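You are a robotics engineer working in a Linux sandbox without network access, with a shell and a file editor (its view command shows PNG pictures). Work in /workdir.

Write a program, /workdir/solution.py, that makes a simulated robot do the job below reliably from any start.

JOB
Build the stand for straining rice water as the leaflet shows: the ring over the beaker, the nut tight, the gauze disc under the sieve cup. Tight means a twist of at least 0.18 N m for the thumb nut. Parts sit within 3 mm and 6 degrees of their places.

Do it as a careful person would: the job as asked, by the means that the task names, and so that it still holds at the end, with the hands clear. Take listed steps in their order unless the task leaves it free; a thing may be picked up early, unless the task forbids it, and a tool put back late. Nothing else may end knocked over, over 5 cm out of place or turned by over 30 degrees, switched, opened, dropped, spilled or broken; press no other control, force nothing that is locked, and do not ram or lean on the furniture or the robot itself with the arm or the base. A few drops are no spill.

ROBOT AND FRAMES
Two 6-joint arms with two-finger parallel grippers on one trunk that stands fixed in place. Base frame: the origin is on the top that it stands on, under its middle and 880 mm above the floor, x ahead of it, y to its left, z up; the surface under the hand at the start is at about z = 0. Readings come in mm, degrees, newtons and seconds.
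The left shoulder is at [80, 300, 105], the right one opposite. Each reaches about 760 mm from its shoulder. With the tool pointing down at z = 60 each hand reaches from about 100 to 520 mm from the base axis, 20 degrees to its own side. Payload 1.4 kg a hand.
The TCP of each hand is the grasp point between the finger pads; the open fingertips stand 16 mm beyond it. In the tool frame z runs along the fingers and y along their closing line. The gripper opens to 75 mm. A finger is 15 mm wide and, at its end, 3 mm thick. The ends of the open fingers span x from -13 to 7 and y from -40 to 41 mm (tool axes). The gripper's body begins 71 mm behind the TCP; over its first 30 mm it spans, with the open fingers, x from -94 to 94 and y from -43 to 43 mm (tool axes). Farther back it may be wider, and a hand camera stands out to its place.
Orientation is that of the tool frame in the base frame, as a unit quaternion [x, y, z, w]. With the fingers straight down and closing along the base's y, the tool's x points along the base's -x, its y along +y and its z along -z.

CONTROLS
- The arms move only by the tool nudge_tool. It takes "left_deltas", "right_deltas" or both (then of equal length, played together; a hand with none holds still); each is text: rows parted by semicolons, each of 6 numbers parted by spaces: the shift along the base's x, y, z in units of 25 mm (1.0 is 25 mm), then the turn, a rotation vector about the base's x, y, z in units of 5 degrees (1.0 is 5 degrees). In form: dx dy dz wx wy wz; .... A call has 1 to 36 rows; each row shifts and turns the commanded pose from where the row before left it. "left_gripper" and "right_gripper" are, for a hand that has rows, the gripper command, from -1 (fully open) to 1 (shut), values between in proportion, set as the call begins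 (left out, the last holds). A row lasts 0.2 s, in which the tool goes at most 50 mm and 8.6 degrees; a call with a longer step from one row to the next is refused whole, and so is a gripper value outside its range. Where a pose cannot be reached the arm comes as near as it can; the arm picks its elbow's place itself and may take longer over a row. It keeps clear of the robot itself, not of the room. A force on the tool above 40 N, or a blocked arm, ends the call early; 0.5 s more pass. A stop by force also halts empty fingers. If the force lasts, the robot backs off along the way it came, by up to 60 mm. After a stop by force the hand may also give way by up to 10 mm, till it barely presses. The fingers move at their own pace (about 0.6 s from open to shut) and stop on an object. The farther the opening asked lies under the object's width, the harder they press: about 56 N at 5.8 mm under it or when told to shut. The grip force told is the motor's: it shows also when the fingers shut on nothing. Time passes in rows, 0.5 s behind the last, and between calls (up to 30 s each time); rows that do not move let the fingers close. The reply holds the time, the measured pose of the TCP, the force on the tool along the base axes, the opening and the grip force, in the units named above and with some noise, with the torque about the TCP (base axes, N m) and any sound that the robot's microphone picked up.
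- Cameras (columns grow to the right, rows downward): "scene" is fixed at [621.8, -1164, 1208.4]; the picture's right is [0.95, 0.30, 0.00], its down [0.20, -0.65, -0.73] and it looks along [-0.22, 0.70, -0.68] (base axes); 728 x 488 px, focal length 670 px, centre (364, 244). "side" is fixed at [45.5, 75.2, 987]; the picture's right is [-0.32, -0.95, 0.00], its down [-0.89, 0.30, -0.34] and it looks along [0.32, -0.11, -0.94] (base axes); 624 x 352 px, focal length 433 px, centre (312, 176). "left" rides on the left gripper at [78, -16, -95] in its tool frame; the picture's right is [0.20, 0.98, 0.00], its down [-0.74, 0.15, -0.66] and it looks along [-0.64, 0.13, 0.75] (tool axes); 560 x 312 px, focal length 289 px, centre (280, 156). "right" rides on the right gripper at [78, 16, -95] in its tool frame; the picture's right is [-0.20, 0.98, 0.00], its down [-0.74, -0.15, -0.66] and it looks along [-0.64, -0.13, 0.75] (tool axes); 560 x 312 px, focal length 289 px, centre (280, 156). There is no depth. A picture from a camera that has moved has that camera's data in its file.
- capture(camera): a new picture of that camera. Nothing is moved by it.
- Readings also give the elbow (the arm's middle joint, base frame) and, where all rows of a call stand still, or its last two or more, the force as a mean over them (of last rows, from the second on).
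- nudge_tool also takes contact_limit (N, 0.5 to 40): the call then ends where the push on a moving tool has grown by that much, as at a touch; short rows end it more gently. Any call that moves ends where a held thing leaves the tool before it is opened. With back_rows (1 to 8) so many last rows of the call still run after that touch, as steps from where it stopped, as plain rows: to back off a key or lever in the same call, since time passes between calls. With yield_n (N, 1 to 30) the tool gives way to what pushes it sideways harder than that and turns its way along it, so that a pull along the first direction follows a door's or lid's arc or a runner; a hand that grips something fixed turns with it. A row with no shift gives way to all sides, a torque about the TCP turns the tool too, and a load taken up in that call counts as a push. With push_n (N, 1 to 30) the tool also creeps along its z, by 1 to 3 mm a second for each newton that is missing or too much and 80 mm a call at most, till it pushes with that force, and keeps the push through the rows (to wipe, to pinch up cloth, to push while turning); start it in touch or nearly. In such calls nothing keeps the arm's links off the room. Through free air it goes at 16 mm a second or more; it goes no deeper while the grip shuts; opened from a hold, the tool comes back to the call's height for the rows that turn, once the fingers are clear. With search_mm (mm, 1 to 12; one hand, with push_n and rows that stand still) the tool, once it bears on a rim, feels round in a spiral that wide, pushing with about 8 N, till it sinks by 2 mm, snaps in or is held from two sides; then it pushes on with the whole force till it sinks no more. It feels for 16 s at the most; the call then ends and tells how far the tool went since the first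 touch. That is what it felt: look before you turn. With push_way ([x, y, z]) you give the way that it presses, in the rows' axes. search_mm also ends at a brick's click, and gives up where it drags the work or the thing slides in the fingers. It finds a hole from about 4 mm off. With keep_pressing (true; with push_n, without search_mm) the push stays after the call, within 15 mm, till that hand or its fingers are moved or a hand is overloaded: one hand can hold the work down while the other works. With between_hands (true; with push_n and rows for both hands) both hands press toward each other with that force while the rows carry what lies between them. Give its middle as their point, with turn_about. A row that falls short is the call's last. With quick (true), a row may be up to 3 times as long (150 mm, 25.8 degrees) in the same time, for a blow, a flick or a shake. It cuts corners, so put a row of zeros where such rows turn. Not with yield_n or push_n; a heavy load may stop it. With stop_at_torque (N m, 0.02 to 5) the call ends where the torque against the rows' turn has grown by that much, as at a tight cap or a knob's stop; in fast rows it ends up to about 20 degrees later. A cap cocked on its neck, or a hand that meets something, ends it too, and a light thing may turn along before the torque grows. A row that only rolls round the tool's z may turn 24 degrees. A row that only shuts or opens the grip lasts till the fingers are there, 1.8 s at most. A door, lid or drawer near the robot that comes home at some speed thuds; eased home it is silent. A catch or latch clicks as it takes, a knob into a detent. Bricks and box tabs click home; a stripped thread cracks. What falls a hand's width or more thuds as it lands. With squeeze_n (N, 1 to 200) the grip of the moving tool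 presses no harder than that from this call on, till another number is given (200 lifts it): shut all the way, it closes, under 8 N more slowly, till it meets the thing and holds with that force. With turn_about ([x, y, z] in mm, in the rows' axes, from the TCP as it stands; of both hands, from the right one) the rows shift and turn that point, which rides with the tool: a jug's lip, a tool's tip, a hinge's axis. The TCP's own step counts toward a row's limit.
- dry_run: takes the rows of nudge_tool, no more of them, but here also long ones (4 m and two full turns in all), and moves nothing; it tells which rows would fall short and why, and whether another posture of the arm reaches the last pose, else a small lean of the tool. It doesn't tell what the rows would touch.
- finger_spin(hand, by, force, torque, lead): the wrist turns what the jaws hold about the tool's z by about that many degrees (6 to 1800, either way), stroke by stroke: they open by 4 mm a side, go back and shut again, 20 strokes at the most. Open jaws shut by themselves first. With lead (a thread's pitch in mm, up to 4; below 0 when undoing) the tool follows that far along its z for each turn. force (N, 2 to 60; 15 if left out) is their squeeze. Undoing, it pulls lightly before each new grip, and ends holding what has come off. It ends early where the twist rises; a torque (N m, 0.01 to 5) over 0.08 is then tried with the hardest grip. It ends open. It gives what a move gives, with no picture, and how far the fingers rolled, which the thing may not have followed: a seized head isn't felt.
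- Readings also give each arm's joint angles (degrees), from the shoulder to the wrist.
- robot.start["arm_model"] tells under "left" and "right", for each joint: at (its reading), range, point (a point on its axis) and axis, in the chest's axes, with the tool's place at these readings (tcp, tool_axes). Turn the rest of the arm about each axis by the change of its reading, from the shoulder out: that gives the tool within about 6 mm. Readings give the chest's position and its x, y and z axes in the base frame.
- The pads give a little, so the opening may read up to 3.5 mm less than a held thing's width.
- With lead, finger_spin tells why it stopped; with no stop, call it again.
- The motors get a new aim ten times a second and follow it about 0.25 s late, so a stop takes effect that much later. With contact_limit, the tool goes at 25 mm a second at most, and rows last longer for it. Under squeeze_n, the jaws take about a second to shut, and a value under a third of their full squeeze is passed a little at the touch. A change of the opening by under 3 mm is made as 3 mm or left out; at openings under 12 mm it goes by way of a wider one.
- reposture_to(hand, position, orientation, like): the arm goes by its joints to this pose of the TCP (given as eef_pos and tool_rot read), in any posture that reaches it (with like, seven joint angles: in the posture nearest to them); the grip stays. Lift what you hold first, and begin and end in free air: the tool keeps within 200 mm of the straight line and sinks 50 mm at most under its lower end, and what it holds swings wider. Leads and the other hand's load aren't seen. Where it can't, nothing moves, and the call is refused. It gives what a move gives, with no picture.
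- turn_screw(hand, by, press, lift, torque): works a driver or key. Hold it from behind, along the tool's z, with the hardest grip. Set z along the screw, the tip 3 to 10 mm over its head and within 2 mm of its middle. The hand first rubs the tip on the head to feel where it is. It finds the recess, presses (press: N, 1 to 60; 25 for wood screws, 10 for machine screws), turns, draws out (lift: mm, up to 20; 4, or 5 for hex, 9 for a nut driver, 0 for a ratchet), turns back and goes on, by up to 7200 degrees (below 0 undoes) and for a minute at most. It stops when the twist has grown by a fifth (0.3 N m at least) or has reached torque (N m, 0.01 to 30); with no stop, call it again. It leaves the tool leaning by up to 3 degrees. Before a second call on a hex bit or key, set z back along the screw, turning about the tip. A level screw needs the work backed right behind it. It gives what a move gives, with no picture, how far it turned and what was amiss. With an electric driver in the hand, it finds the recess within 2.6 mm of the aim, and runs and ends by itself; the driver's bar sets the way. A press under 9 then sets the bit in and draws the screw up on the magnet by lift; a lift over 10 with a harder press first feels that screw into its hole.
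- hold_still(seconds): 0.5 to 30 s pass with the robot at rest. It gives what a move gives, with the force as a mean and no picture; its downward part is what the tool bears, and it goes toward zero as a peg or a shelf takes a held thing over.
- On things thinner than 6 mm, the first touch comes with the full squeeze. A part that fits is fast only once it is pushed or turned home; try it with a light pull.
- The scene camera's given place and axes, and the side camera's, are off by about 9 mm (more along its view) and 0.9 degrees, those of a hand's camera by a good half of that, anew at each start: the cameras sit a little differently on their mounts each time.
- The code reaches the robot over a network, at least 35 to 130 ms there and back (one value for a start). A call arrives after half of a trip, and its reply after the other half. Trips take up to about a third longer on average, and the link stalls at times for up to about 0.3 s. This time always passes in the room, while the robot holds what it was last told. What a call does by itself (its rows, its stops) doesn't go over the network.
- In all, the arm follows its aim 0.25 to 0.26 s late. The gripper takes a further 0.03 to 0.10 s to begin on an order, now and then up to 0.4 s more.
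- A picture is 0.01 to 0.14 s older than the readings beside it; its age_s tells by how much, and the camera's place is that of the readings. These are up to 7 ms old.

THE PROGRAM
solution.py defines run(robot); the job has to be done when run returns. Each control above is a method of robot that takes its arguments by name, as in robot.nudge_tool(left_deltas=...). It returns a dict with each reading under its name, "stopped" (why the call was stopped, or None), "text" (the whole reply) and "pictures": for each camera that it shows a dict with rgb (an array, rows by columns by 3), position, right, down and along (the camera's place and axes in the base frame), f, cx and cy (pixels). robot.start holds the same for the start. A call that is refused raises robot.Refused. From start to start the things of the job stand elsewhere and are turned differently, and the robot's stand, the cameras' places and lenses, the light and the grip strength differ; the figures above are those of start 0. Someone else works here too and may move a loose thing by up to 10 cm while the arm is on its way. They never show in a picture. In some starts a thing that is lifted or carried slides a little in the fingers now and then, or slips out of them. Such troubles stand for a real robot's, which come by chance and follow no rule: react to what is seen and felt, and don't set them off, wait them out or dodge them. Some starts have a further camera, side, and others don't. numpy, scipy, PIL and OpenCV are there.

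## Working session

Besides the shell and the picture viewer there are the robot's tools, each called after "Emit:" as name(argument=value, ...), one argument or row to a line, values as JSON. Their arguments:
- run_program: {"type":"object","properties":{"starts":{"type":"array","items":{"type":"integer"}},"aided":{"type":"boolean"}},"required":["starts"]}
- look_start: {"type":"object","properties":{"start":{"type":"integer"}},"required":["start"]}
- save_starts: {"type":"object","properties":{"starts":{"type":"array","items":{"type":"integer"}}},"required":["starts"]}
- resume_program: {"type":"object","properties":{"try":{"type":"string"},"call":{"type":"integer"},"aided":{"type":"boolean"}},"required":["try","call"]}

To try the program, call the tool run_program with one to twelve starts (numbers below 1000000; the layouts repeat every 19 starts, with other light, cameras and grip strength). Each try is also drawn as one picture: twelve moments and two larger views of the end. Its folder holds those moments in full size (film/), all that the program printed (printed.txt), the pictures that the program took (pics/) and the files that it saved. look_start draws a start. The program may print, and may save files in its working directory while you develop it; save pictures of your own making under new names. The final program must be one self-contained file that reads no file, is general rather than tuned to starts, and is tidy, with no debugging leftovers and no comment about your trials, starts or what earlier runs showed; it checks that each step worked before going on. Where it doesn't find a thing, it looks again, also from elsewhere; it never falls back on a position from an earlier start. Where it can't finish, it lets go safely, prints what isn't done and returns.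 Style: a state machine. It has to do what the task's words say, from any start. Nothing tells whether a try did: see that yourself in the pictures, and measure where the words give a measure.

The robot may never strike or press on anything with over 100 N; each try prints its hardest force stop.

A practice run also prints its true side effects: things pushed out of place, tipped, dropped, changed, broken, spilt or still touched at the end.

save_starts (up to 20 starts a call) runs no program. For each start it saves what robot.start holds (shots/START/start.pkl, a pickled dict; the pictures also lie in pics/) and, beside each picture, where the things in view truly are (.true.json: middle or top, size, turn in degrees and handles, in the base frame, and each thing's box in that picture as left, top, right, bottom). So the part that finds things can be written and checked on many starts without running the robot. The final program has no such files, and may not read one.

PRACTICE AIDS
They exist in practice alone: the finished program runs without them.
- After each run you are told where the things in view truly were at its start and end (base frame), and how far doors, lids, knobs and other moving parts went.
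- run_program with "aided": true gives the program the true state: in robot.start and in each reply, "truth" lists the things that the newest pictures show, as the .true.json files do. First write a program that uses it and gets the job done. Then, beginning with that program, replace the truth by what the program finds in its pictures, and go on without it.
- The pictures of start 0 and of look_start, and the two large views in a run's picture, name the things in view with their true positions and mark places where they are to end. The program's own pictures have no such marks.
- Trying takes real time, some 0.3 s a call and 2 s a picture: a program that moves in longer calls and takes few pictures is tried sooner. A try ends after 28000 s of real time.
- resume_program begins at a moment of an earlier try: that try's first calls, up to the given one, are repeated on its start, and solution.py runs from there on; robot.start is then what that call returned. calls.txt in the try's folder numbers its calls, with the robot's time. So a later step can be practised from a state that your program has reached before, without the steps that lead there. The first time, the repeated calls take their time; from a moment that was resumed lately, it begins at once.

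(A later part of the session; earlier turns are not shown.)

```bash
cd /workdir && wc -l src/* && cat src/50_plan.py
```

```text
   232 src/10_geometry.py
   207 src/20_things.py
   239 src/30_arm.py
   165 src/40_view.py
   360 src/45_eyes.py
   274 src/50_plan.py
   228 src/60_move.py
   511 src/70_job.py
  2216 total


# ---------------------------------------------------------------------------------------------------- planning

@dataclass
class Plan:
    hand: str
    grip: Grip
    hold: object        # the tool in the part's frame
    spin: float = 0     # the part's turn on its place
    stop: object = None     # where it is set down for a new grasp, if it can't go to its place at once


LIMB_BALLS = 10     # so many of an arm's spheres lie on its upper arm and forearm


def backed(tools, distance):
    """Tool poses drawn back from a grasp, half along the fingers and half upward."""
    return pose(origin(tools) + distance * unit(Z - tools[..., :3, 2]), axes(tools))


@functools.lru_cache(None)
def holds(name):
    """All the grips and tool poses, in the part's frame, at which the open gripper keeps clear of the part."""
    found = []
    for grip in PARTS[name].grips:
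        tools = grip.hold(*grid(grip.bearings, grip.pitches).T)
        balls = np.vstack([PALM_BALLS, np.pad(finger_points(grip.opening), ((0, 0), (0, 1)), constant_values=1)])
        room = np.min([solid.distance(place(tools, balls[:, :3])) - balls[:, 3] for solid in PARTS[name].bulk], (0, 2))
        found += [(grip, tool) for tool in tools[room > 0]]
    return found


class Planner:
    """Chooses grasps, viewpoints and ways that the arms can reach and that touch nothing."""

    def __init__(self, arms, belief, eyes):
        self.arms, self.belief, self.eyes = arms, belief, eyes
        self.random = np.random.default_rng(0)
        self.unknown = 0        # height up to which a part that isn't found yet may stand anywhere

    @contextlib.contextmanager
    def keeping_above(self, height):
        self.unknown = height
        try:
            yield
        finally:
            self.unknown = 0

    def solve(self, hand, goals, *options):
        return self.arms[hand].chain.solve(inverse(self.belief.values['base']) @ goals, *options)

    def tools(self, hand, joints):
        return self.belief.values['base'] @ self.arms[hand].chain.tool(joints)

    def balls(self, hand, joints, openings, load=True):
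        """Centres and radii of spheres that cover an arm, its fingers and what it holds."""
        chain = self.arms[hand].chain
        links = self.belief.values['base'] @ chain.links(joints)
        shoulder, elbow, wrist, side = chain.points[1:5]
        limbs = [(1, np.linspace(shoulder, elbow, 5)[1:], 48), (2, np.linspace(elbow, wrist, 7)[1:], 52),
                 (3, side[None], 44)]
        points = [finger_points(*openings)]
        for name, holder in self.belief.holders.items():
            if load and holder == hand:
                points.append(place(self.belief.values[name], PARTS[name].mesh.samples))
        points = np.vstack(points)
        centres = [place(links[..., i, :, :], middles) for i, middles, _ in limbs]
        centres.append(place(links[..., 5, :, :] @ chain.end, np.vstack([PALM_BALLS[:, :3], points])))
        radii = [np.full(len(middles), radius) for _, middles, radius in limbs] + [PALM_BALLS[:, 3], 0 * points[:, 0]]
        return np.concatenate(centres, -2), np.concatenate(radii)

    def from_own_arm(self, hand, joints, points):
        """How far points keep from the upper arm and the shoulder's stand."""
        chain, base = self.arms[hand].chain, self.belief.values['base']
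        shoulder, elbow = np.moveaxis(place(base @ chain.links(joints)[..., 1, :, :], chain.points[1:3]), -2, 0)
        offsets, bone = points - shoulder[..., None, :], (elbow - shoulder)[..., None, :]
        shares = np.clip((offsets * bone).sum(-1) / (bone ** 2).sum(-1), 0, 1)
        stand = rod(68, 0, 130, place(base, chain.points[0])[:2])
        return np.minimum(norm(offsets - shares[..., None] * bone) - 44, stand.distance(points))

    def obstacles(self, skip=()):
        solids = [([solid], T) for solid, T in SURROUNDINGS] + [([rod(45, 0, 900)], self.belief.values['base'])]
        if 'top' not in skip:
            solids.append(([Block((-999, -999, -99), (999, 999, 0)),
                            Block((-290, -290, -99), (190, 290, self.unknown))], pose()))
        solids += [(thing.bulk, self.belief.pose(name)) for name, thing in THINGS.items()
                   if name in self.belief and name not in self.belief.holders and name not in skip]
        return [(bulk, inverse(T)) for bulk, T in solids]

    def clearance(self, hand, openings=(), load=True, skip=(), beside=None, coarse=False):
        """Gives a function that tells how far postures of an arm keep from each of the other things.

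        Beside lists the postures of the other arm, if not its present one; coarse heeds only the arms' thick parts.
        """
        obstacles, other = self.obstacles(skip), OTHER[hand]
        beside = np.reshape([self.belief.joints(other)] if beside is None else beside, (-1, 6))
        others, sizes = self.balls(other, beside, [self.arms[other].width])
        chosen = (sizes > 15) | (np.arange(len(sizes)) % 4 == 0) & (not coarse)
        others, sizes = others[:, chosen].reshape(-1, 3), np.tile(np.maximum(sizes[chosen], 6), len(others))

        def distances(joints, scale=1):
            centres, radii = self.balls(hand, joints, openings or [self.arms[hand].width], load)
            gaps = [self.from_own_arm(hand, joints, centres) + np.where(np.arange(len(radii)) < LIMB_BALLS, 999, 0)]
            for bulk, T in obstacles:
                local = centres @ axes(T).T + origin(T)
                gaps += [solid.distance(local) for solid in bulk]
            gaps = [(each - np.multiply.outer(scale, radii)).min(-1) for each in gaps]
            if coarse:
                centres, radii = centres[..., radii > 15, :], radii[radii > 15]
            squares = (centres ** 2).sum(-1)[..., None] - 2 * centres @ others.T + (others ** 2).sum(-1)
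            apart = (np.sqrt(np.maximum(squares, 0)) - sizes - radii[:, None]).min((-1, -2), initial=999)
            return np.stack(np.broadcast_arrays(*gaps, apart - (45 if coarse else 25)), -1)
        return distances

    def resting(self, hand):
        """The posture in which an arm is folded and swung as far out of the way as its surroundings allow."""
        postures = grid(range(-30, 16, 5), [-32], [110], [78], [90], [0])
        room = self.clearance(hand, [WIDEST], False, PARTS, beside=[])(postures).min(-1)
        return postures[np.argmax(np.minimum(room, 14))]

    def route(self, hand, goal):
        """Postures from the present one to the goal, between which the joints can move evenly."""
        chain, start, distance = self.arms[hand].chain, self.belief.joints(hand), self.clearance(hand)
        ends = np.array([start, goal])
        tips, room = origin(chain.tool(ends)), distance(ends)
        lever = np.array([7, 7, 6, 4, 3.5, 2])

        def clear(postures, wanted):
            needed = (room - 1 + .2 * norm(origin(chain.tool(postures))[:, None] - tips)[..., None]).min(1)
            return (distance(postures) >= np.minimum(needed, wanted)).all()

        def free(corners, wanted):
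            return clear(np.vstack([np.linspace(a, b, int(norm((b - a) * lever) / 14) + 2)
                                    for a, b in zip(corners, corners[1:])]), wanted)

        def detour(near):
            size = self.random.uniform(.15, 1)
            joints = near + size * (self.random.normal(size=6) * [14, 14, 18, 20, 12, 12] + [0, -18, 5, -5, 0, 0])
            return np.clip(joints, chain.low + 6, chain.high - 6)

        ups, downs = (chain.solve(raised(chain.tool(end), np.c_[[35, 70, 110, 160, 220]]), end, 0)[0] for end in ends)
        ways = [[detour(start + self.random.uniform(.1, .9) * (goal - start))] for _ in range(150)]
        ways += [[detour(start), detour(goal)] for _ in range(200)]
        for up, down in itertools.product(ups, downs):
            ways += [[up, down]] + [[up, detour((up + down) / 2), down] for _ in range(6)]
        ways = [ends] + sorted((np.array([start, *way, goal]) for way in ways),
                               key=lambda corners: norm(np.diff(corners, axis=0) * lever).sum())
        for wanted in (25, 12):
            for corners in ways:
                if clear(corners, wanted) and free(corners, wanted):
                    return corners
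        raise NoWay(f'no free way for the {hand} arm')

    def strain(self, name, hand, grip, tools, rise, back=35):
        """Cost of gripping a part at each tool pose, and of coming from above or behind; infinite if it can't be."""
        marks = np.round(tools[..., :3, :] * [50, 50, 50, 1] + .123).reshape(-1, 12)
        _, first, copies = np.unique(marks, axis=0, return_index=True, return_inverse=True)
        distinct = tools.reshape(-1, 4, 4)[first]
        cost = np.full(len(distinct), np.inf)
        fit = np.flatnonzero(distinct[:, 2, 2] < -.25)
        if len(fit):
            stations = np.array([distinct, backed(distinct, back), raised(distinct, rise)])
            joints, margins = self.solve(hand, stations[:, fit])
            margin = margins.min(0)
            fit, joints, margin = fit[margin > 3], joints[:, margin > 3], margin[margin > 3]
        if len(fit):
            openings = np.linspace(grip.width, grip.opening, 3).tolist()
            room = self.clearance(hand, openings, False, [name], [self.resting(OTHER[hand])], True)
            room, bare = room(joints, np.array([1, 1 - SPARE])[:, None, None]).min((1, 3))
            cost[fit] = np.where(bare > 0, np.maximum(1 - room / 6, 0) ** 2 + .3 * ramp(room, 22, 6), np.inf)
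            cost[fit] += ramp(margin, 13, 3) ** 2
            cost[fit] += (abs(joints[0, :, 5]) / 120) ** 2 / 2 + (abs(joints[0, :, 4] - 90) / 60) ** 2 / 2
        return cost[copies.ravel()].reshape(tools.shape[:-2])

    def costs(self, name, plans, poses, rise):
        """Strain for each of the part's poses (rows) and each plan's hold (columns)."""
        costs = []
        for (hand, grip), group in itertools.groupby(plans, lambda plan: (plan.hand, plan.grip)):
            costs.append(self.strain(name, hand, grip, poses[:, None] @ np.array([plan.hold for plan in group]), rise))
        return np.hstack(costs)

    def stops(self, name):
        """Poses in which a part can lie free on the board."""
        part, obstacles = PARTS[name], self.obstacles([name, 'board', 'top'])

        def room(points):
            return np.min([solid.distance(place(T, points.reshape(-1, 3))).reshape(points.shape[:-1])
                           for bulk, T in obstacles for solid in bulk], 0)
        spots = grid(range(-100, 101, 10), range(-160, 161, 10), [BOARD_TOP])
        free, poses = np.minimum(room(spots + 5 * Z), 75) - norm(spots) / 50, []
        for _ in range(3):
            spot = spots[np.argmax(free)]
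            free[norm(spots - spot) < 70] = -99
            poses += [pose(spot) @ part.lies(rest) for rest in part.rests]
        poses = np.concatenate(poses)
        return poses[room(place(poses, part.mesh.samples)).min(1) > 8]

    def taking(self, name, shun=()):
        """A plan for each hold, and the cost of taking the part so from where it lies."""
        plans = [Plan(hand, grip, hold) for hand in HANDS for grip, hold in holds(name)]
        extras = [plan.grip.cost + plan.hold[2, 2] / 2 + .5 + sum(norm(gap(plan.hold, T)[3:]) < 25 for T in shun)
                  for plan in plans]
        return plans, self.costs(name, plans, self.belief.pose(name)[None], PARTS[name].draw)[0] + extras

    def plan(self, name, seat, held=None, shun=(), ahead=(), aside=False):
        """The best way to bring a part to its seat, or to a stop on the way or aside.

        Held is the plan of a part that is in hand, and shun lists holds that have failed. Ahead tells where other
        parts will stand when it is this one's turn.
        """
        part, now = PARTS[name], self.belief.pose(name)
        plans, taking = self.taking(name, shun)
        if held:
            plans, taking = plans + [held], np.r_[taking + np.inf, 0]
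        spins = np.array(part.headings if len(part.headings) else BEARINGS)
        with self.belief.supposing(ahead):
            putting = self.costs(name, plans, seat @ yawed(spins), part.stages[0])
        putting += abs(wrap(spins + heading(seat) - heading(now)))[:, None] / 400
        spins, putting = spins[np.argmin(putting, 0)], putting.min(0)
        totals = taking + putting + (np.inf if aside or ahead else 0)
        best = np.argmin(totals)
        cost, choice = totals[best], replace(plans[best], spin=spins[best], stop=None)
        stops, firsts = self.stops(name), np.argsort(taking)[:min(np.isfinite(taking).sum(), 60)]
        if cost > 2.5 and len(stops) and len(firsts):
            firsts, seconds = np.sort(firsts), np.flatnonzero(np.isfinite(putting))
            there = taking[firsts] + self.costs(name, [plans[i] for i in firsts], stops, 30)
            onward = np.full(len(stops), 12.)
            useful = np.flatnonzero(np.isfinite(there.min(1)))
            if len(useful) and len(seconds) and not aside:
                with self.belief.supposing(ahead):
                    again = self.costs(name, [plans[i] for i in seconds], stops[useful], part.draw)
                onward[useful] = np.minimum(onward[useful], (again + putting[seconds]).min(1))
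            totals = there + (onward + tilt(stops) / 90)[:, None] + 1
            stop, first = np.unravel_index(np.argmin(totals), totals.shape)
            if totals[stop, first] < cost:
                cost, choice = totals[stop, first], replace(plans[firsts[first]], stop=stops[stop])
        if not np.isfinite(cost):
            raise Setback('no way to grip and place it')
        return choice

    def sweep(self, name, hand, grip, hold):
        """The longest run of turns about the upright through which a hand can follow a round part that it holds so."""
        turns = np.arange(-150, 151, 5) - bearing(hold)
        fits = np.isfinite(self.strain(name, hand, grip, yawed(turns, origin(self.belief.pose(name))) @ hold, 6, 6))
        runs = np.split(turns, np.flatnonzero(np.diff(fits)) + 1)[int(not fits[0])::2]
        return max(runs, key=len, default=[])

    def viewpoints(self, hand, targets, distances, hidden=(), across=None, tried=(), later=()):
        """The best postures whose camera sees the target points, if possible at right angles to the way across."""
        belief, view = self.belief, copy.copy(self.eyes.views[hand])
        yaw, pitch, reach = grid(range(-135, 136, 15), range(-25, 56, 10), distances).T
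        cameras = pose(R=aim(yaw, pitch)) @ belief.values[hand, 'mount']
        sights = axes(cameras) @ unit(np.array([0, -.15, 1]))
        cameras = pose(targets.mean(0) - reach[:, None] * sights, axes(cameras))
        tools = cameras @ inverse(belief.values[hand, 'mount'])
        joints, margin = self.solve(hand, tools)
        fit = np.flatnonzero((margin > 5) & (origin(tools)[:, 2] > 85) & (sights[:, 2] < -.25))
        room = self.clearance(hand, [WIDEST], beside=[belief.joints(OTHER[hand]), *later])(joints[fit]).min(-1)
        fit, room = fit[room > 22], room[room > 22]
        scores = -reach[fit] / 500 - ramp(room, 45, 22) * .2 - abs(sights[fit, 2] + .5) * .4
        if across is not None:
            scores -= (unit(sights[fit, :2]) @ unit(across[:2])) ** 2 * .6
        for eye in tried:
            scores -= ramp(norm(origin(cameras[fit]) - eye), 120, 0)
        bodies, ranked = self.eyes.bodies(hand, *hidden), []
        for k in np.argsort(-scores)[:40]:
            view.pose = cameras[fit[k]]
            pixels = view.pixels(targets)
            depths = view.depths(bodies + [(finger_mesh(WIDEST), tools[fit[k]])], pixels)
            seen = view.holds(pixels, 15) & (depths > view.local(targets)[:, 2])
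            landmarks = view.holds(view.pixels(place(FIXTURES['foot'].home, FIXTURES['foot'].mesh.samples)))
            ranked.append((scores[k] + 1.5 * seen.mean() + .4 * landmarks.mean(), fit[k]))
        return [joints[k] for _, k in sorted(ranked, reverse=True)[:4]]
```

```bash
cd /workdir && cat src/60_move.py
```

```text
# ------------------------------------------------------------------------------------------------------ motion

def eased(count):
    """Shares of a way that start and end gently."""
    return (1 - np.cos(np.arange(1, count + 1) / count * np.pi)) / 2


class Mover:
    """Moves the arms in joint space, leading each joint by its friction."""
    SUBSETS = np.array(list(itertools.product((0, 1), repeat=6)))[1:]
    SCATTER = np.array([.08, .2, .3, .12, .08, .15])        # of the smallest step of each joint
    REST = np.array([.55, .1, .05, .3, .55, .55])           # share of the lead that keeps a joint still

    def __init__(self, robot, arms, belief, planner):
        self.robot, self.arms, self.belief, self.planner = robot, arms, belief, planner

    def read(self, reply):
        for arm in self.arms.values():
            arm.read(reply)

    def command(self, hand, T):
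        """Sets the commanded pose anew, in the base frame."""
        arm = self.arms[hand]
        self.read(self.robot.reposture_to(hand=hand, position=origin(T).tolist(), like=arm.posture,
                                          orientation=Rotation.from_matrix(axes(T)).as_quat().tolist()))
        arm.command, arm.rows_sent = arm.chain.solve(T, arm.reading)[0], 0

    def anchor(self, hand):
        """Takes up the command again from where the tool is, after the robot has changed it."""
        arm = self.arms[hand]
        arm.command = arm.reading.copy()
        with contextlib.suppress(self.robot.Refused):
            self.command(hand, arm.pose)
        arm.way = np.sign(arm.command - arm.reading)

    def refresh(self, hand):
        """Gives the command anew as a pose, so that the errors of many rows don't add up."""
        if self.arms[hand].rows_sent > 10:
            with contextlib.suppress(self.robot.Refused):
                self.command(hand, self.arms[hand].chain.tool(self.holding_still(hand)))

    def send(self, hand, commands, **options):
        arm = self.arms[hand]
        rows = arm.rows(commands)
        for first in range(0, len(rows), 36):
            texts, ends = zip(*rows[first:first + 36])
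            reply = self.robot.nudge_tool(**{hand + '_deltas': '; '.join(texts)}, **options)
            arm.command, arm.rows_sent = ends[-1], arm.rows_sent + len(ends)
            self.read(reply)
            if reply['stopped'] or 'out of reach' in reply['text']:
                self.anchor(hand)
                if 'stop_at_torque' in options and 'torque' in (reply['stopped'] or ''):
                    raise Resistance
                if reply['stopped']:
                    raise Setback(reply['stopped'])
                raise NoWay(f'the {hand} arm fell short')

    def holding_still(self, hand, share=REST):
        arm = self.arms[hand]
        return self.belief.joints(hand) - self.belief.bias(hand) + share * arm.lead(arm.sliding)

    def jaws(self, hand, opening, squeeze=None):
        """Opens the fingers so far, or shuts them with that squeeze, with the arm's joints at rest."""
        options = {hand + '_gripper': float(1 - 2 * opening / WIDEST)}
        if squeeze:
            options['squeeze_n'] = squeeze
        if abs(self.holding_still(hand) - self.arms[hand].command).max() > 1:
            self.send(hand, [self.holding_still(hand)] * 2)
        self.send(hand, [self.arms[hand].command], **options)

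    def effort(self, hand, joints, point, forces):
        """How far the commands must lead the joints for forces at a point of the tool."""
        base, chain = self.belief.values['base'], self.arms[hand].chain
        J = axes(base) @ chain.jacobian(joints, place(chain.tool(joints), point))[1][:3]
        return forces @ J / RAD / 1000 / STIFFNESS

    def follow(self, hand, path, free=True, force=0, **options):
        """Goes along true postures; in free air it learns the joints' friction from where they end."""
        arm, bias = self.arms[hand], self.belief.bias(hand)
        if free:
            self.refresh(hand)
        anchor = turning = self.belief.joints(hand)
        commands = []
        for i, joints in enumerate(path):
            ahead = path[min(i + 1, len(path) - 1)] - anchor
            way = np.where(abs(ahead) > .12, np.sign(ahead), arm.way)
            turning, arm.way = np.where(way != arm.way, anchor, turning), way
            starting = (abs(anchor - turning) < .3) & (abs(path[-1] - turning) > .3) & (i < len(path) - 1)
            anchor = np.where((joints - anchor) * way > 0, joints, anchor)
            lead = arm.lead(arm.sliding * np.where(starting, arm.sticking, 1), joints)
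            lead *= np.where(abs(path - turning).max(0) > .12, 1, self.REST)
            commands.append(anchor - bias + lead + self.effort(hand, joints, (0, 0, 0), -force * Z))
        self.send(hand, commands, **options)
        lags = arm.command + bias - self.belief.joints(hand)
        if free and abs(lags).max() > 5:
            self.anchor(hand)
            raise Setback(f'the {hand} arm is held up')
        for j in np.flatnonzero(free & (abs(anchor - turning) > 1.5)):
            side = int(arm.way[j] > 0)
            arm.sliding[side, j] += .3 * (np.clip(lags[j] / arm.lead()[j], .4, 2.2) - arm.sliding[side, j])

    def travel(self, hand, goal, pace=24):
        """Goes to a posture by a free way, at about that many mm a row."""
        corners = self.planner.route(hand, goal)
        lengths = np.r_[0, np.cumsum(norm(np.diff(corners, axis=0) * [6, 6, 5, 4, 4, 4]))]
        marks = eased(int(lengths[-1] / pace) + 3) * lengths[-1]
        self.follow(hand, np.array([np.interp(marks, lengths, column) for column in corners.T]).T)

    def visit(self, hand, postures):
        """Goes to the first of the postures that there is a free way to; tells whether there is one."""
        for joints in postures:
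            with contextlib.suppress(NoWay):
                self.travel(hand, joints)
                return True
        return False

    def reach(self, hand, goal, pace=24):
        joints, margin = self.planner.solve(hand, goal)
        if margin < 1:
            raise Setback(f'out of the {hand} arm\'s reach')
        self.travel(hand, joints, pace)

    def glide(self, hand, poses, **options):
        """Goes through tool poses, or as near to them as the joints' limits allow."""
        self.follow(hand, self.planner.solve(hand, poses, self.belief.joints(hand), 0)[0], **options)

    def line(self, hand, goal, pace=6, free=True):
        """Moves the tool straight to a pose."""
        tool = self.belief.pose(hand)
        step = gap(tool, goal)
        shares = eased(int(max(norm(step[:3]), 3 * norm(step[3:])) / pace) + 3)
        self.glide(hand, moved(tool, np.outer(shares, step)), free=free)

    def swing(self, hand, centre, angle, goal=None, pace=8, **options):
        """Turns the tool about the upright through a point, blending into the goal if there is one."""
        shares = eased(int(abs(angle) / pace) + 2)
        turns = yawed(angle * shares, centre) @ pose(-centre)
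        tool = self.belief.pose(hand)
        step = np.zeros(6) if goal is None else gap(tool, inverse(turns[-1]) @ goal)
        self.glide(hand, turns @ moved(tool, np.outer(shares, step)), **options)

    def jacobian(self, hand, key):
        """Shift of a point of the tool, and the tool's turn, for one degree of each joint."""
        base, chain, joints = self.belief.values['base'], self.arms[hand].chain, self.belief.joints(hand)
        J = chain.jacobian(joints, place(chain.tool(joints), key))[1]
        return np.vstack([axes(base) @ J[:3], axes(base) @ J[3:]])

    def miss(self, hand, goal, key):
        """The step that brings a point of the tool, and the tool's axes, to where they are at the goal."""
        tool = self.belief.pose(hand)
        return np.r_[place(goal, key) - place(tool, key), gap(tool, goal)[3:]]

    def trim(self, hand, goal, key, weights, rounds=8):
        """Steps the fewest joints till each weighted miss is under 1; key is the tool's point that counts."""
        arm = self.arms[hand]
        for _ in range(rounds):
            before, miss = self.belief.joints(hand), weights @ self.miss(hand, goal, key)
            if abs(miss).max() < 1:
                return True
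            self.refresh(hand)
            J = weights @ self.jacobian(hand, key) * self.SUBSETS[:, None]
            Jt = np.swapaxes(J, 1, 2)
            steps = np.linalg.solve(Jt @ J + .1 * np.eye(6), (Jt @ miss)[..., None])[..., 0]
            scatter = (norm(Jt) * (self.SCATTER + .2 * np.minimum(abs(steps), 1))) ** 2
            step = steps[np.argmin(norm((J @ steps[..., None])[..., 0] - miss) ** 2 + .5 * scatter.sum(1))]
            active, large = abs(step) > .02, abs(step) > .7
            arm.way = np.where(active, np.sign(step), arm.way)
            rest, slide = self.holding_still(hand), self.holding_still(hand, 1) + step
            kick = self.holding_still(hand, 0) + arm.lead(arm.sliding * arm.sticking) + np.where(large, step, 2 * step)
            commands = [np.where(large, kick, rest), np.where(large, slide, np.where(active, kick, rest)),
                        np.where(large, slide, rest + step)]
            self.send(hand, commands + [rest + step] * int(large.any()))
            short = (before + step - self.belief.joints(hand)) * arm.way
            for j in np.flatnonzero(active):
                at, lead, stuck = (int(arm.way[j] > 0), j), abs(arm.lead()[j]), short[j] > .7 * abs(step[j])
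                if stuck or not large[j]:
                    change = (np.clip(short[j], -.4, .25) + .2 * stuck) / lead / arm.sliding[at]
                    arm.sticking[at] = np.clip(arm.sticking[at] + change, .8, 2.4)
                else:
                    arm.sliding[at] = np.clip(arm.sliding[at] + .7 * min(short[j], .2) / lead, .4, 2.2)
        return abs(weights @ self.miss(hand, goal, key)).max() < 1

    def arc(self, hand, key):
        """How a point of the tool moves for each mm that the shoulder joint alone lowers it."""
        shift = self.jacobian(hand, key)[:3, 1]
        return shift / -shift[2]

    def dip(self, hand, key, depth, force):
        """Lowers the tool by the shoulder joint alone, so that the other joints' friction keeps its way exact.

        Tells whether it got that deep before the push rose to the force.
        """
        arm = self.arms[hand]
        end = self.belief.joints(hand)[1] - depth / self.jacobian(hand, key)[2, 1]
        arm.way[1] = 1
        lead = arm.lead(arm.sliding)[1]
        most = 1.35 * lead + self.effort(hand, self.belief.joints(hand), key, -force * Z)[1]
        command = self.holding_still(hand)
        command[1] = self.holding_still(hand, .8)[1]
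        for _ in range(12):
            left, here = end - self.belief.joints(hand)[1], self.holding_still(hand, 0)[1]
            if left < .1 or command[1] - here > most:
                break
            step = np.eye(6)[1] * np.clip(here + lead + left - command[1], .25, .7)
            self.send(hand, [command + step / 2, command + step])
            command = command + step
        return end - self.belief.joints(hand)[1] < .2

    def feel_in(self, hand, radius):
        """Lets the robot feel for a hole under what the hand holds."""
        self.read(self.robot.nudge_tool(**{hand + '_deltas': '0 0 0 0 0 0; 0 0 0 0 0 0'}, push_n=6,
                                        push_way=[0, 0, -1], search_mm=radius))
        self.anchor(hand)

    def press(self, hand, key, force, wiggle=0):
        """Pushes a point of the tool straight down for a moment, if asked with a sideways force that circles."""
        arm = self.arms[hand]
        forces = np.outer([.35, .7, 1, 1], -force * Z)
        if wiggle:
            forces = np.vstack([forces, np.tile(circle(wiggle, -force, 6), (2, 1)), forces[-1]])
        sinking = np.linalg.lstsq(self.jacobian(hand, key), np.r_[-Z, 0, 0, 0], rcond=None)[0]
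        arm.way = np.sign(sinking)
        start = self.holding_still(hand, ramp(abs(sinking), 0, .05))
        with contextlib.suppress(NoWay):
            self.send(hand, start + self.effort(hand, self.belief.joints(hand), key, forces))
        self.send(hand, [self.holding_still(hand, .3)] * 2)
```

```bash
cd /workdir && cat src/70_job.py
```

```text
# --------------------------------------------------------------------------------------------------------- job

SNUG, TIGHT = .18, .42      # N m as the motors tell it, which is up to 0.15 more than the nut gets
LIMITS = (2.8, 2.5, 5, 4)   # for the faults of a part on its place
TALLEST = 100               # how high a loose part may stand
PATIENCE = 10               # setbacks with one part before it is given up


def within(*tolerances):
    """Weights for a miss of a pose: mm along the three axes, then degrees about them."""
    return np.diag(1 / np.array(tolerances, float))


class Job:
    """The state machine. Each state is a method that returns the next state, or None at the end."""

    def __init__(self, robot):
        self.robot = robot
        self.arms = {hand: Arm(hand, robot.start) for hand in HANDS}
        self.belief = Belief(self.arms, robot.start)
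        self.eyes = Eyes(robot, self.arms, self.belief)
        self.planner = Planner(self.arms, self.belief, self.eyes)
        self.mover = Mover(robot, self.arms, self.belief, self.planner)
        self.todo, self.plan, self.cameras = list(PARTS), None, HANDS
        self.name = self.todo[0]        # the part in turn
        self.setbacks, self.failed_holds, self.eyepoints, self.nut_heights = 0, [], [], []
        self.fumbles = 0        # setbacks with the present hold

    def run(self, state):
        while state:
            try:
                state = state()
            except (Setback, self.robot.Refused) as trouble:
                print(f'{self.name}: {trouble}')
                self.setbacks += 1
                state = self.recover if self.setbacks <= PATIENCE + 2 else self.abandon

    # ------------------------------------------------------------------------------------------------ helpers

    def seat(self, name):
        """Where a part belongs, on the thing under it as that stands now."""
        part = PARTS[name]
        seat = self.belief.pose(part.base) @ pose(part.seat)
        square = part.base in FIXTURES or len(PARTS[part.base].headings) > 0
        return seat @ yawed(wrap(heading(seat), 90) * square - heading(seat))

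    def ahead(self, name):
        """The places of the parts that are still to be put on before this one."""
        seats = {}
        for other in self.todo[:self.todo.index(name)]:
            with self.belief.supposing(seats):
                seats[other] = self.seat(other)
        return seats

    def shut_in(self, name):
        """Whether a part would be hard to get at once those before it are in place."""
        if name not in self.todo[1:] or name not in self.belief or PARTS[name].base in self.todo:
            return False
        now = self.planner.taking(name)[1].min()
        with self.belief.supposing(self.ahead(name)):
            return self.planner.taking(name)[1].min() > now + 2

    def faults(self, name):
        """By how much a part is off its place: sideways and in height in mm, in lean and in turn in degrees."""
        T = inverse(self.seat(name)) @ self.belief.pose(name)
        turned = min((abs(wrap(heading(T) - way)) for way in PARTS[name].headings), default=0)
        return np.array([norm(place(T, PARTS[name].mesh.centre[2] * Z)[:2]), abs(T[2, 3]), tilt(T), turned])

    def goal(self):
        return self.seat(self.name) @ yawed(self.plan.spin) if self.plan.stop is None else self.plan.stop

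    def misfit(self):
        """The step from the present part's goal to where it is."""
        return gap(self.goal(), self.belief.pose(self.name))

    def tool_for(self, T):
        return T @ inverse(self.belief.values[self.name])

    def key(self):
        """The point of the held part that meets its guide first, in the tool's frame."""
        return place(self.belief.values[self.name], PARTS[self.name].key * Z)

    def park(self, *hands):
        """Draws hands back to their sides; one that finds no way is tried again after the other."""
        for hand in hands * 2:
            joints = self.planner.resting(hand)
            if abs(joints - self.belief.joints(hand)).max() > 5:
                self.mover.visit(hand, [joints])

    def unsettle(self, spread):
        """Allows for small shifts of what has been built so far, and for the post's play in its socket."""
        built = [name for name in PARTS if name not in self.todo]
        for name in built:
            self.belief.widen(name, spread * np.array([1, 1, .6, 1, 1, 1.5]) * (.4 if name == 'post' else 1))
        self.belief.sway([name for name in built if name != 'beaker'], place(self.seat('post'), 20 * Z), spread)

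    def gripping(self):
        width = self.plan.grip.width
        return max(width - 5, .5) < self.arms[self.plan.hand].width < width + 5

    def over_place(self):
        """Whether the part in turn is on or over its place."""
        T = inverse(self.seat(self.name)) @ self.belief.pose(self.name)
        return norm(T[:2, 3]) < 12 and T[2, 3] > -6 and tilt(T) < 25

    def watch(self):
        """Makes sure that the part is still in the hand, and finds how it lies there."""
        self.unsettle(.15)
        if not self.gripping():
            raise Setback('no longer in the hand')
        if self.eyes.look(self.cameras, self.name) is False and self.fumbles <= 2:
            raise Setback('not seen in the hand')
        if len(PARTS[self.name].headings) == 4:     # the pads turn a square part square to themselves
            held = self.belief.values[self.name]
            self.belief.values[self.name] = held @ yawed(wrap(bearing(inverse(held)), 90))

    def missing(self):
        return [name for name in PARTS if name not in self.belief]

    def views(self, targets, count):
        """Moves the cameras to one view of the target points after another, and yields the hand for each."""
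        for hand in (HANDS if targets[:, 1].mean() > 0 else HANDS[::-1]) * count:
            with self.planner.keeping_above(TALLEST if self.missing() else 0):
                self.park(OTHER[hand])
                postures = self.planner.viewpoints(hand, targets, (190, 240, 290), [self.name], tried=self.eyepoints)
                arrived = self.mover.visit(hand, postures)
            if arrived:
                self.eyepoints.append(origin(self.belief.camera(hand)[0]))
                yield hand

    def sighted(self):
        """The cameras that see the part in turn, if need be from elsewhere."""
        name = self.name
        if self.eyes.look(self.cameras, name):
            return self.cameras
        targets = place(self.belief.pose(name), PARTS[name].mesh.samples[:24])
        return next(([hand] for hand in self.views(targets, 2) if self.eyes.look([hand], name)), [])

    def examine(self):
        """Finds the part in turn anew from two sides, however it lies; tells whether it is there."""
        name, T, kept = self.name, self.belief.pose(self.name), []
        self.belief.forget(name)
        for hand in itertools.islice(self.views(place(T, PARTS[name].mesh.samples[:24]), 2), 2):
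            self.eyes.look([hand])
            kept.append(self.eyes.keep(hand))
        return self.eyes.search(kept, name, origin(T), [T], leaning=True)

    # ------------------------------------------------------------------------------------------------- states

    def survey(self):
        """Looks at the board from both sides, and finds it and the parts."""
        found, stations = [], ((235, 215, 36, 12), (200, 230, 40, 20), (260, 260, 55, 15), (240, 150, 25, 15))
        for attempt, (x, y, yaw, pitch) in enumerate(stations):
            lost = [hand for hand in HANDS if hand not in found]
            for hand in lost:
                self.mover.command(hand, pose((x, y * SIDE[hand], 175), aim(-yaw * SIDE[hand], pitch)))
            for hand in lost:
                self.eyes.capture(hand)
                if not attempt:
                    self.eyes.find_fingers(hand)
            for hand in lost + lost[:-1]:
                if hand not in found and self.eyes.find_board(hand, 60 if found else 192):
                    found.append(hand)
        if not found:
            print('the parts board is not found')
            return self.report
        for name in PARTS:
            self.eyes.search(found, name)
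        return self.seek if self.missing() else self.choose

    def choose(self):
        """Decides how the part in turn is taken and put."""
        name = self.name = 'nut' if self.shut_in('nut') else self.todo[0]
        self.setbacks += .25
        if self.setbacks > PATIENCE:
            return self.withdraw
        if name not in self.belief:
            return self.seek
        if PARTS[name].threaded and self.nut_heights and self.over_place():
            self.mover.reach(self.plan.hand, backed(self.nut_start()[0], 6))
            return self.stroke
        if self.over_place() and (self.faults(name) < LIMITS).all() and not PARTS[name].threaded:
            return self.advance
        try:
            self.plan = self.planner.plan(name, self.seat(name), None, self.failed_holds, self.ahead(name))
        except Setback:
            self.belief.forget(name)
            raise
        return self.approach

    def seek(self):
        """Looks for the missing parts at one spot after another. One that was lost may now lean on something."""
        name, seat, kept = self.name, self.seat(self.name), []
        lost = self.plan is not None and name not in self.belief
        spots = [(-110, 140), (40, 160), (-110, -140), (100, -100), (-220, 110), (-220, -100), (-40, 0), (110, 60)]
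        spots = [np.r_[spot, 20] for spot in spots] + [origin(seat) + PARTS[name].entry * Z]
        if lost:
            spots.sort(key=lambda spot: norm(spot[:2] - origin(self.belief.pose(self.plan.hand))[:2]))
        for spot in spots:
            for hand in self.views(circle(50, 0, 12) + spot, 1):
                self.eyes.look([hand])
                kept.append(self.eyes.keep(hand))
                for part in self.missing():
                    self.eyes.search([hand], part, hints=[seat] * (part == name))
                if lost and name not in self.belief and len(kept) > 1:
                    self.eyes.search(kept[-3:], name, hints=[seat], least=.8, leaning=True)
                if lost and name in self.belief and self.examine() or not self.missing():
                    return self.choose
        if name in self.belief:
            return self.choose
        self.setbacks += PATIENCE // 2
        raise Setback('not found')

    def approach(self):
        """Brings the open hand before the part in two steps, and makes sure at each that the part still lies there."""
        name, hand, belief, mover = self.name, self.plan.hand, self.belief, self.mover
        self.park(OTHER[hand])
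        planned = belief.pose(name)
        if norm(gap(belief.pose(hand), planned @ self.plan.hold)[:3]) > 140:
            postures, margins = self.planner.solve(hand, backed(planned @ self.plan.hold, np.c_[[120, 100, 80]]))
            if mover.visit(hand, postures[margins > 3]) and self.eyes.look([hand], name) is False:
                belief.forget(name)
        if name in belief and norm(gap(planned, belief.pose(name))[:3]) < 10:
            mover.reach(hand, backed(belief.pose(name) @ self.plan.hold, 40))
            if self.eyes.look([hand], name) is False:
                belief.forget(name)
            else:
                self.eyes.doubt([hand], name)
        if name not in belief or (norm(gap(planned, belief.pose(name)).reshape(2, 3)) > (6, 8)).any():
            return self.choose
        return self.grasp

    def grasp(self):
        name, plan, belief, mover = self.name, self.plan, self.belief, self.mover
        hand = plan.hand
        mover.jaws(hand, plan.grip.opening)
        for height, weights in ((16, within(2.5, 2.5, 4, 2.5, 2.5, 2.5)), (0, within(1.3, 1.3, 2, 2, 2, 2))):
            goal = backed(belief.pose(name) @ plan.hold, height)
            mover.line(hand, goal)
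            mover.trim(hand, goal, (0, 0, 10), weights, 6)
            if height and self.eyes.look([hand], name) is False:
                raise Setback('lost from sight')
        mover.jaws(hand, 0, PARTS[name].squeeze)
        belief.attach(name, hand)
        self.fumbles = 0
        if not self.gripping():
            raise Setback('missed')
        return self.lift

    def lift(self):
        name, hand, part = self.name, self.plan.hand, PARTS[self.name]
        height = origin(self.belief.pose(name))[2]
        rise = origin(self.seat(name))[2] + part.stages[0] - height if self.over_place() else part.draw * (height < 90)
        self.mover.line(hand, raised(self.belief.pose(hand), max(rise, 0)), free=False)
        self.cameras = [hand]
        self.watch()
        return self.carry

    def carry(self):
        """Brings the part over its place, and the other hand's camera to where it sees that from the side."""
        name, hand, part = self.name, self.plan.hand, PARTS[self.name]
        held = replace(self.plan, hold=inverse(self.belief.values[name]))
        aside = self.setbacks > PATIENCE or self.fumbles > 2
        self.plan = self.planner.plan(name, self.seat(name), held, (), self.ahead(name), aside)
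        self.park(OTHER[hand])
        goal = self.goal()
        if self.plan.stop is not None:
            self.mover.reach(hand, self.tool_for(raised(goal, 30)), 16)
            return self.set_down
        self.mover.reach(hand, self.tool_for(raised(goal, part.stages[0])), 16)
        mouth = place(goal, (part.entry + part.key) * Z)
        targets = mouth + np.vstack([circle(min(part.mesh.radius, 30), z, 8) for z in (-12, 0, 12, 24)])
        if name == 'cup':
            targets = np.vstack([targets, place(raised(goal, part.stages[-1]), CUP_HANDLE[1])])
        sight = mouth - origin(self.belief.camera(hand)[0])
        pressing = self.planner.solve(hand, self.tool_for(raised(goal, -12)))[0]
        postures = self.planner.viewpoints(OTHER[hand], targets, (190, 230, 280, 340), (name, part.base), sight,
                                           self.eyepoints, [pressing])
        if self.mover.visit(OTHER[hand], postures):
            self.cameras = [OTHER[hand], hand]
            self.eyepoints.append(origin(self.belief.camera(OTHER[hand])[0]))
        return self.align

    def set_down(self):
        """Stands the part on the board, to take it again in a better way."""
        hand, mover = self.plan.hand, self.mover
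        self.watch()
        goal = self.tool_for(raised(self.goal(), 8))
        mover.line(hand, goal, 4)
        mover.trim(hand, goal, self.key(), within(6, 6, 4, 1.5, 1.5, 4))
        mover.dip(hand, self.key(), self.misfit()[2] + 3, 1)
        return self.release

    def align(self):
        """Lowers the part stage by stage, and lines it up so that a dip takes it into its guide."""
        hand, part, mover = self.plan.hand, PARTS[self.name], self.mover
        stages = list(part.stages[1:])
        for _ in range(10):
            self.watch()
            if (norm(gap(self.plan.hold, inverse(self.belief.values[self.name])).reshape(2, 3)) > 7).any():
                raise Setback('slid in the fingers')
            key, arc = self.key(), mover.arc(hand, self.key())
            goal = self.tool_for(raised(self.goal(), stages[0]))
            goal = pose((arc + Z) * (part.entry - part.stages[-1])) @ goal
            weights = within(part.slack, part.slack, 3, 2, 2, 2.5)
            weights[:2, 2] = arc[:2] / part.slack
            miss = mover.miss(hand, goal, key)
            if len(stages) == 1 and abs(weights @ miss).max() < 1:
                break
            if abs(miss[2]) > 8:
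                mover.line(hand, raised(goal, 2), 4)
            if len(stages) > 1:
                stages.pop(0)
                mover.trim(hand, goal, key, within(2, 2, 4, 3, 3, 3), 3)
            else:
                mover.trim(hand, goal, key, np.diag([1.8, 1.8, 1.15, 1.4, 1.4, 1.3]) @ weights)
        return self.insert

    def insert(self):
        """Lowers the part into its guide and presses it home."""
        hand, part, mover = self.plan.hand, PARTS[self.name], self.mover
        key, goal = self.key(), self.tool_for(self.goal())

        def height():
            return -mover.miss(hand, goal, key)[2]
        mover.dip(hand, key, height() - part.entry + 4, part.push)
        if part.threaded:
            self.watch()
            if self.misfit()[2] > part.entry - 3.5:
                mover.feel_in(hand, 4)
                self.unsettle(.5)
                self.watch()
            if norm(self.misfit()[:2]) > 2.5 or self.misfit()[2] > part.entry - 3.5:
                raise Setback('not on the stud')
            return self.screw
        if height() > part.entry - 2:
            mover.press(hand, key, part.push, 2)
        while 2.5 < height() < part.entry - 1:
            before = height()
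            mover.line(hand, raised(goal, max(before - 14, -1)), 3, free=False)
            if before - height() < 2:
                break
        mover.press(hand, key, part.push)
        self.unsettle(.5)
        self.watch()
        before = np.inf
        for wiggle in (.3, .5, .5, .5, .5):
            if not 2 < self.misfit()[2] < before - .7:
                break
            before = self.misfit()[2] if wiggle > .3 else np.inf
            mover.press(hand, self.key(), part.push * 1.5, part.push * wiggle)
            self.watch()
        if self.misfit()[2] > part.entry / 2:
            raise Setback('does not go in')
        return self.release if part.base in ('foot', 'post') else self.centre

    def centre(self):
        """Uses the play of a part in its guide to bring it over the beaker, as the stand leans a little."""
        hand = self.plan.hand
        way = (origin(self.seat('beaker')) - origin(self.goal())) * [1, 1, 0]
        shift = unit(way) * min(norm(way) + .5, 1.8) - self.misfit()[:3] * [1, 1, 0] + Z / 2
        self.mover.trim(hand, pose(shift) @ self.belief.pose(hand), self.key(), within(.6, .6, 1, 1.5, 1.5, 1.5), 2)
        return self.release

    def screw(self):
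        """Starts the nut on its thread with the grip that carried it."""
        name, hand, belief = self.name, self.plan.hand, self.belief
        self.park(OTHER[hand])
        self.cameras, self.nut_heights = [hand], [self.misfit()[2]]
        belief.detach(name)
        turns = self.planner.sweep(name, hand, self.plan.grip, pose(-origin(belief.pose(name))) @ belief.pose(hand))
        self.spin(min(turns, default=-15), 2)
        return self.stroke

    def spin(self, angle, force):
        """Turns the gripped nut briskly; tells whether it went freely."""
        hand, centre = self.plan.hand, origin(self.belief.pose(self.name))
        try:
            self.mover.swing(hand, centre, angle, free=False, force=force, stop_at_torque=.15)
        except Resistance:
            return False
        return self.arms[hand].wrench[5] < SNUG

    def nut_start(self):
        """The tool pose from which the hand can turn the nut farthest, and the bearing at which that turn ends."""
        hold = self.plan.grip.hold(0, 45)
        turns = self.planner.sweep(self.name, self.plan.hand, self.plan.grip, hold)
        if len(turns) < 5:
            raise Setback('no room to turn it')
        return yawed(turns[-1], origin(self.belief.pose(self.name))) @ hold, turns[0]

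    def regrip(self, squeeze):
        """Lets go of the nut and takes it again as far back as the hand can; gives the turn that it has before it."""
        name, hand, belief, mover = self.name, self.plan.hand, self.belief, self.mover
        (start, end), centre = self.nut_start(), origin(belief.pose(name))
        mover.jaws(hand, self.plan.grip.opening)
        mover.swing(hand, centre, bearing(start) - bearing(belief.pose(hand)), raised(start, 2), 12)
        belief.reset(name, raised(self.seat(name), self.misfit()[2]), [.4, .4, .7, 1, 1, 0])
        if not self.eyes.look([hand], name) or norm(self.misfit()[:2]) > 4:
            belief.forget(name)
            raise Setback('not seen on the stud')
        self.nut_heights.append(self.misfit()[2])
        if len(self.nut_heights) > 10 and self.nut_heights[-11] - self.nut_heights[-1] < 1:
            raise Setback('does not run down the thread')
        start = pose(origin(belief.pose(name)) - centre) @ start
        mover.trim(hand, start, (0, 0, 10), within(1.3, 1.3, 1.7, 3, 3, 4), 6)
        mover.jaws(hand, 0, squeeze)
        if not self.gripping():
            raise Setback('missed on the stud')
        return end - bearing(belief.pose(hand))

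    def stroke(self):
        """Runs the nut down by one sweep of the hand."""
        return self.stroke if self.spin(self.regrip(PARTS[self.name].squeeze), 1) else self.tighten

    def tighten(self):
        """Turns the nut on in short steps with a hard grip, till the twist shows that it is tight."""
        hand, arm = self.plan.hand, self.arms[self.plan.hand]
        for _ in range(int(-self.regrip(56) / 7)):
            self.mover.swing(hand, origin(self.belief.pose(self.name)), -7, pace=3, free=False)
            if arm.wrench[5] > TIGHT:
                return self.release
        return self.tighten if arm.wrench[5] > SNUG else self.stroke

    def let_go(self):
        """Opens the fingers and draws the hand back."""
        hand, mover = self.plan.hand, self.mover
        if self.name in self.belief.holders:
            self.belief.detach(self.name)
        mover.jaws(hand, self.plan.grip.opening)
        mover.line(hand, backed(self.belief.pose(hand), 35), free=False)
        mover.jaws(hand, WIDEST)

    def release(self):
        self.let_go()
        return self.check if self.setbacks <= PATIENCE else self.withdraw

    def check(self):
        """Sees whether the part has stayed where it was put."""
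        name = self.name
        self.unsettle(.5)
        cameras = self.sighted()
        if not cameras:
            self.belief.forget(name)
            raise Setback('not seen where it was put')
        if self.misfit()[2] > 2:
            self.eyes.adopt(cameras, name, [(T, [1, 1, 1, 2, 2, 3], 1) for T in (self.belief.pose(name), self.goal())])
        if self.plan.stop is not None:
            return self.choose
        if name == 'cup' and self.eyes.handle_areas(cameras, [0]) < 250:
            for hand in self.views(place(self.belief.pose(name), CUP_HANDLE[1]), 1):
                self.eyes.look([hand], name)
        if (self.faults(name) > LIMITS).any():
            raise Setback('does not sit right')
        return self.advance

    def advance(self):
        """Goes on to the next part."""
        self.eyes.loose.discard(self.name)
        self.todo.remove(self.name)
        self.setbacks, self.failed_holds, self.eyepoints, self.plan = 0, [], [], None
        self.park(*HANDS)
        return self.choose if self.todo else self.review

    def recover(self):
        """After a setback, goes on with the part if it is still held, and else frees the hand and looks for it anew."""
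        name = self.name
        if name in self.belief.holders:
            if self.gripping():
                self.fumbles += 1
                return self.lift
            self.belief.forget(name)
        if self.plan:
            self.failed_holds.append(self.plan.hold)
            if self.arms[self.plan.hand].width < WIDEST - 5:
                self.let_go()
        if name not in self.todo or self.setbacks > PATIENCE:
            return self.withdraw
        return self.choose if name in self.belief else self.seek

    def review(self):
        """Looks the finished stand over with the hands off it; what has shifted counts as not done."""
        self.unsettle(.7)
        for hand in self.views(place(self.belief.pose('post'), grid((-40, 40), (-140, 20), (0, 100, 200))), 1):
            self.eyes.look([hand])
        self.todo = [name for name in PARTS if (self.faults(name) > LIMITS).any()]
        return self.withdraw

    def withdraw(self):
        self.park(*HANDS)
        return self.report

    def abandon(self):
        """The last resort: lowers a hand that holds something till it touches, lets go and lifts the hands."""
        for hand in HANDS:
            deltas, gripper = hand + '_deltas', hand + '_gripper'
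            if hand in self.belief.holders.values():
                self.robot.nudge_tool(**{deltas: '; '.join(['0 0 -.3 0 0 0'] * 36)}, contact_limit=8)
            self.robot.nudge_tool(**{deltas: '0 0 0 0 0 0', gripper: -1})
            self.robot.nudge_tool(**{deltas: '; '.join(['0 0 .5 0 0 0'] * 6)})
        return self.report

    def report(self):
        print('Not done: ' + ', '.join(self.todo) if self.todo else 'The stand is built.')


def run(robot):
    job = Job(robot)
    job.run(job.survey)
```

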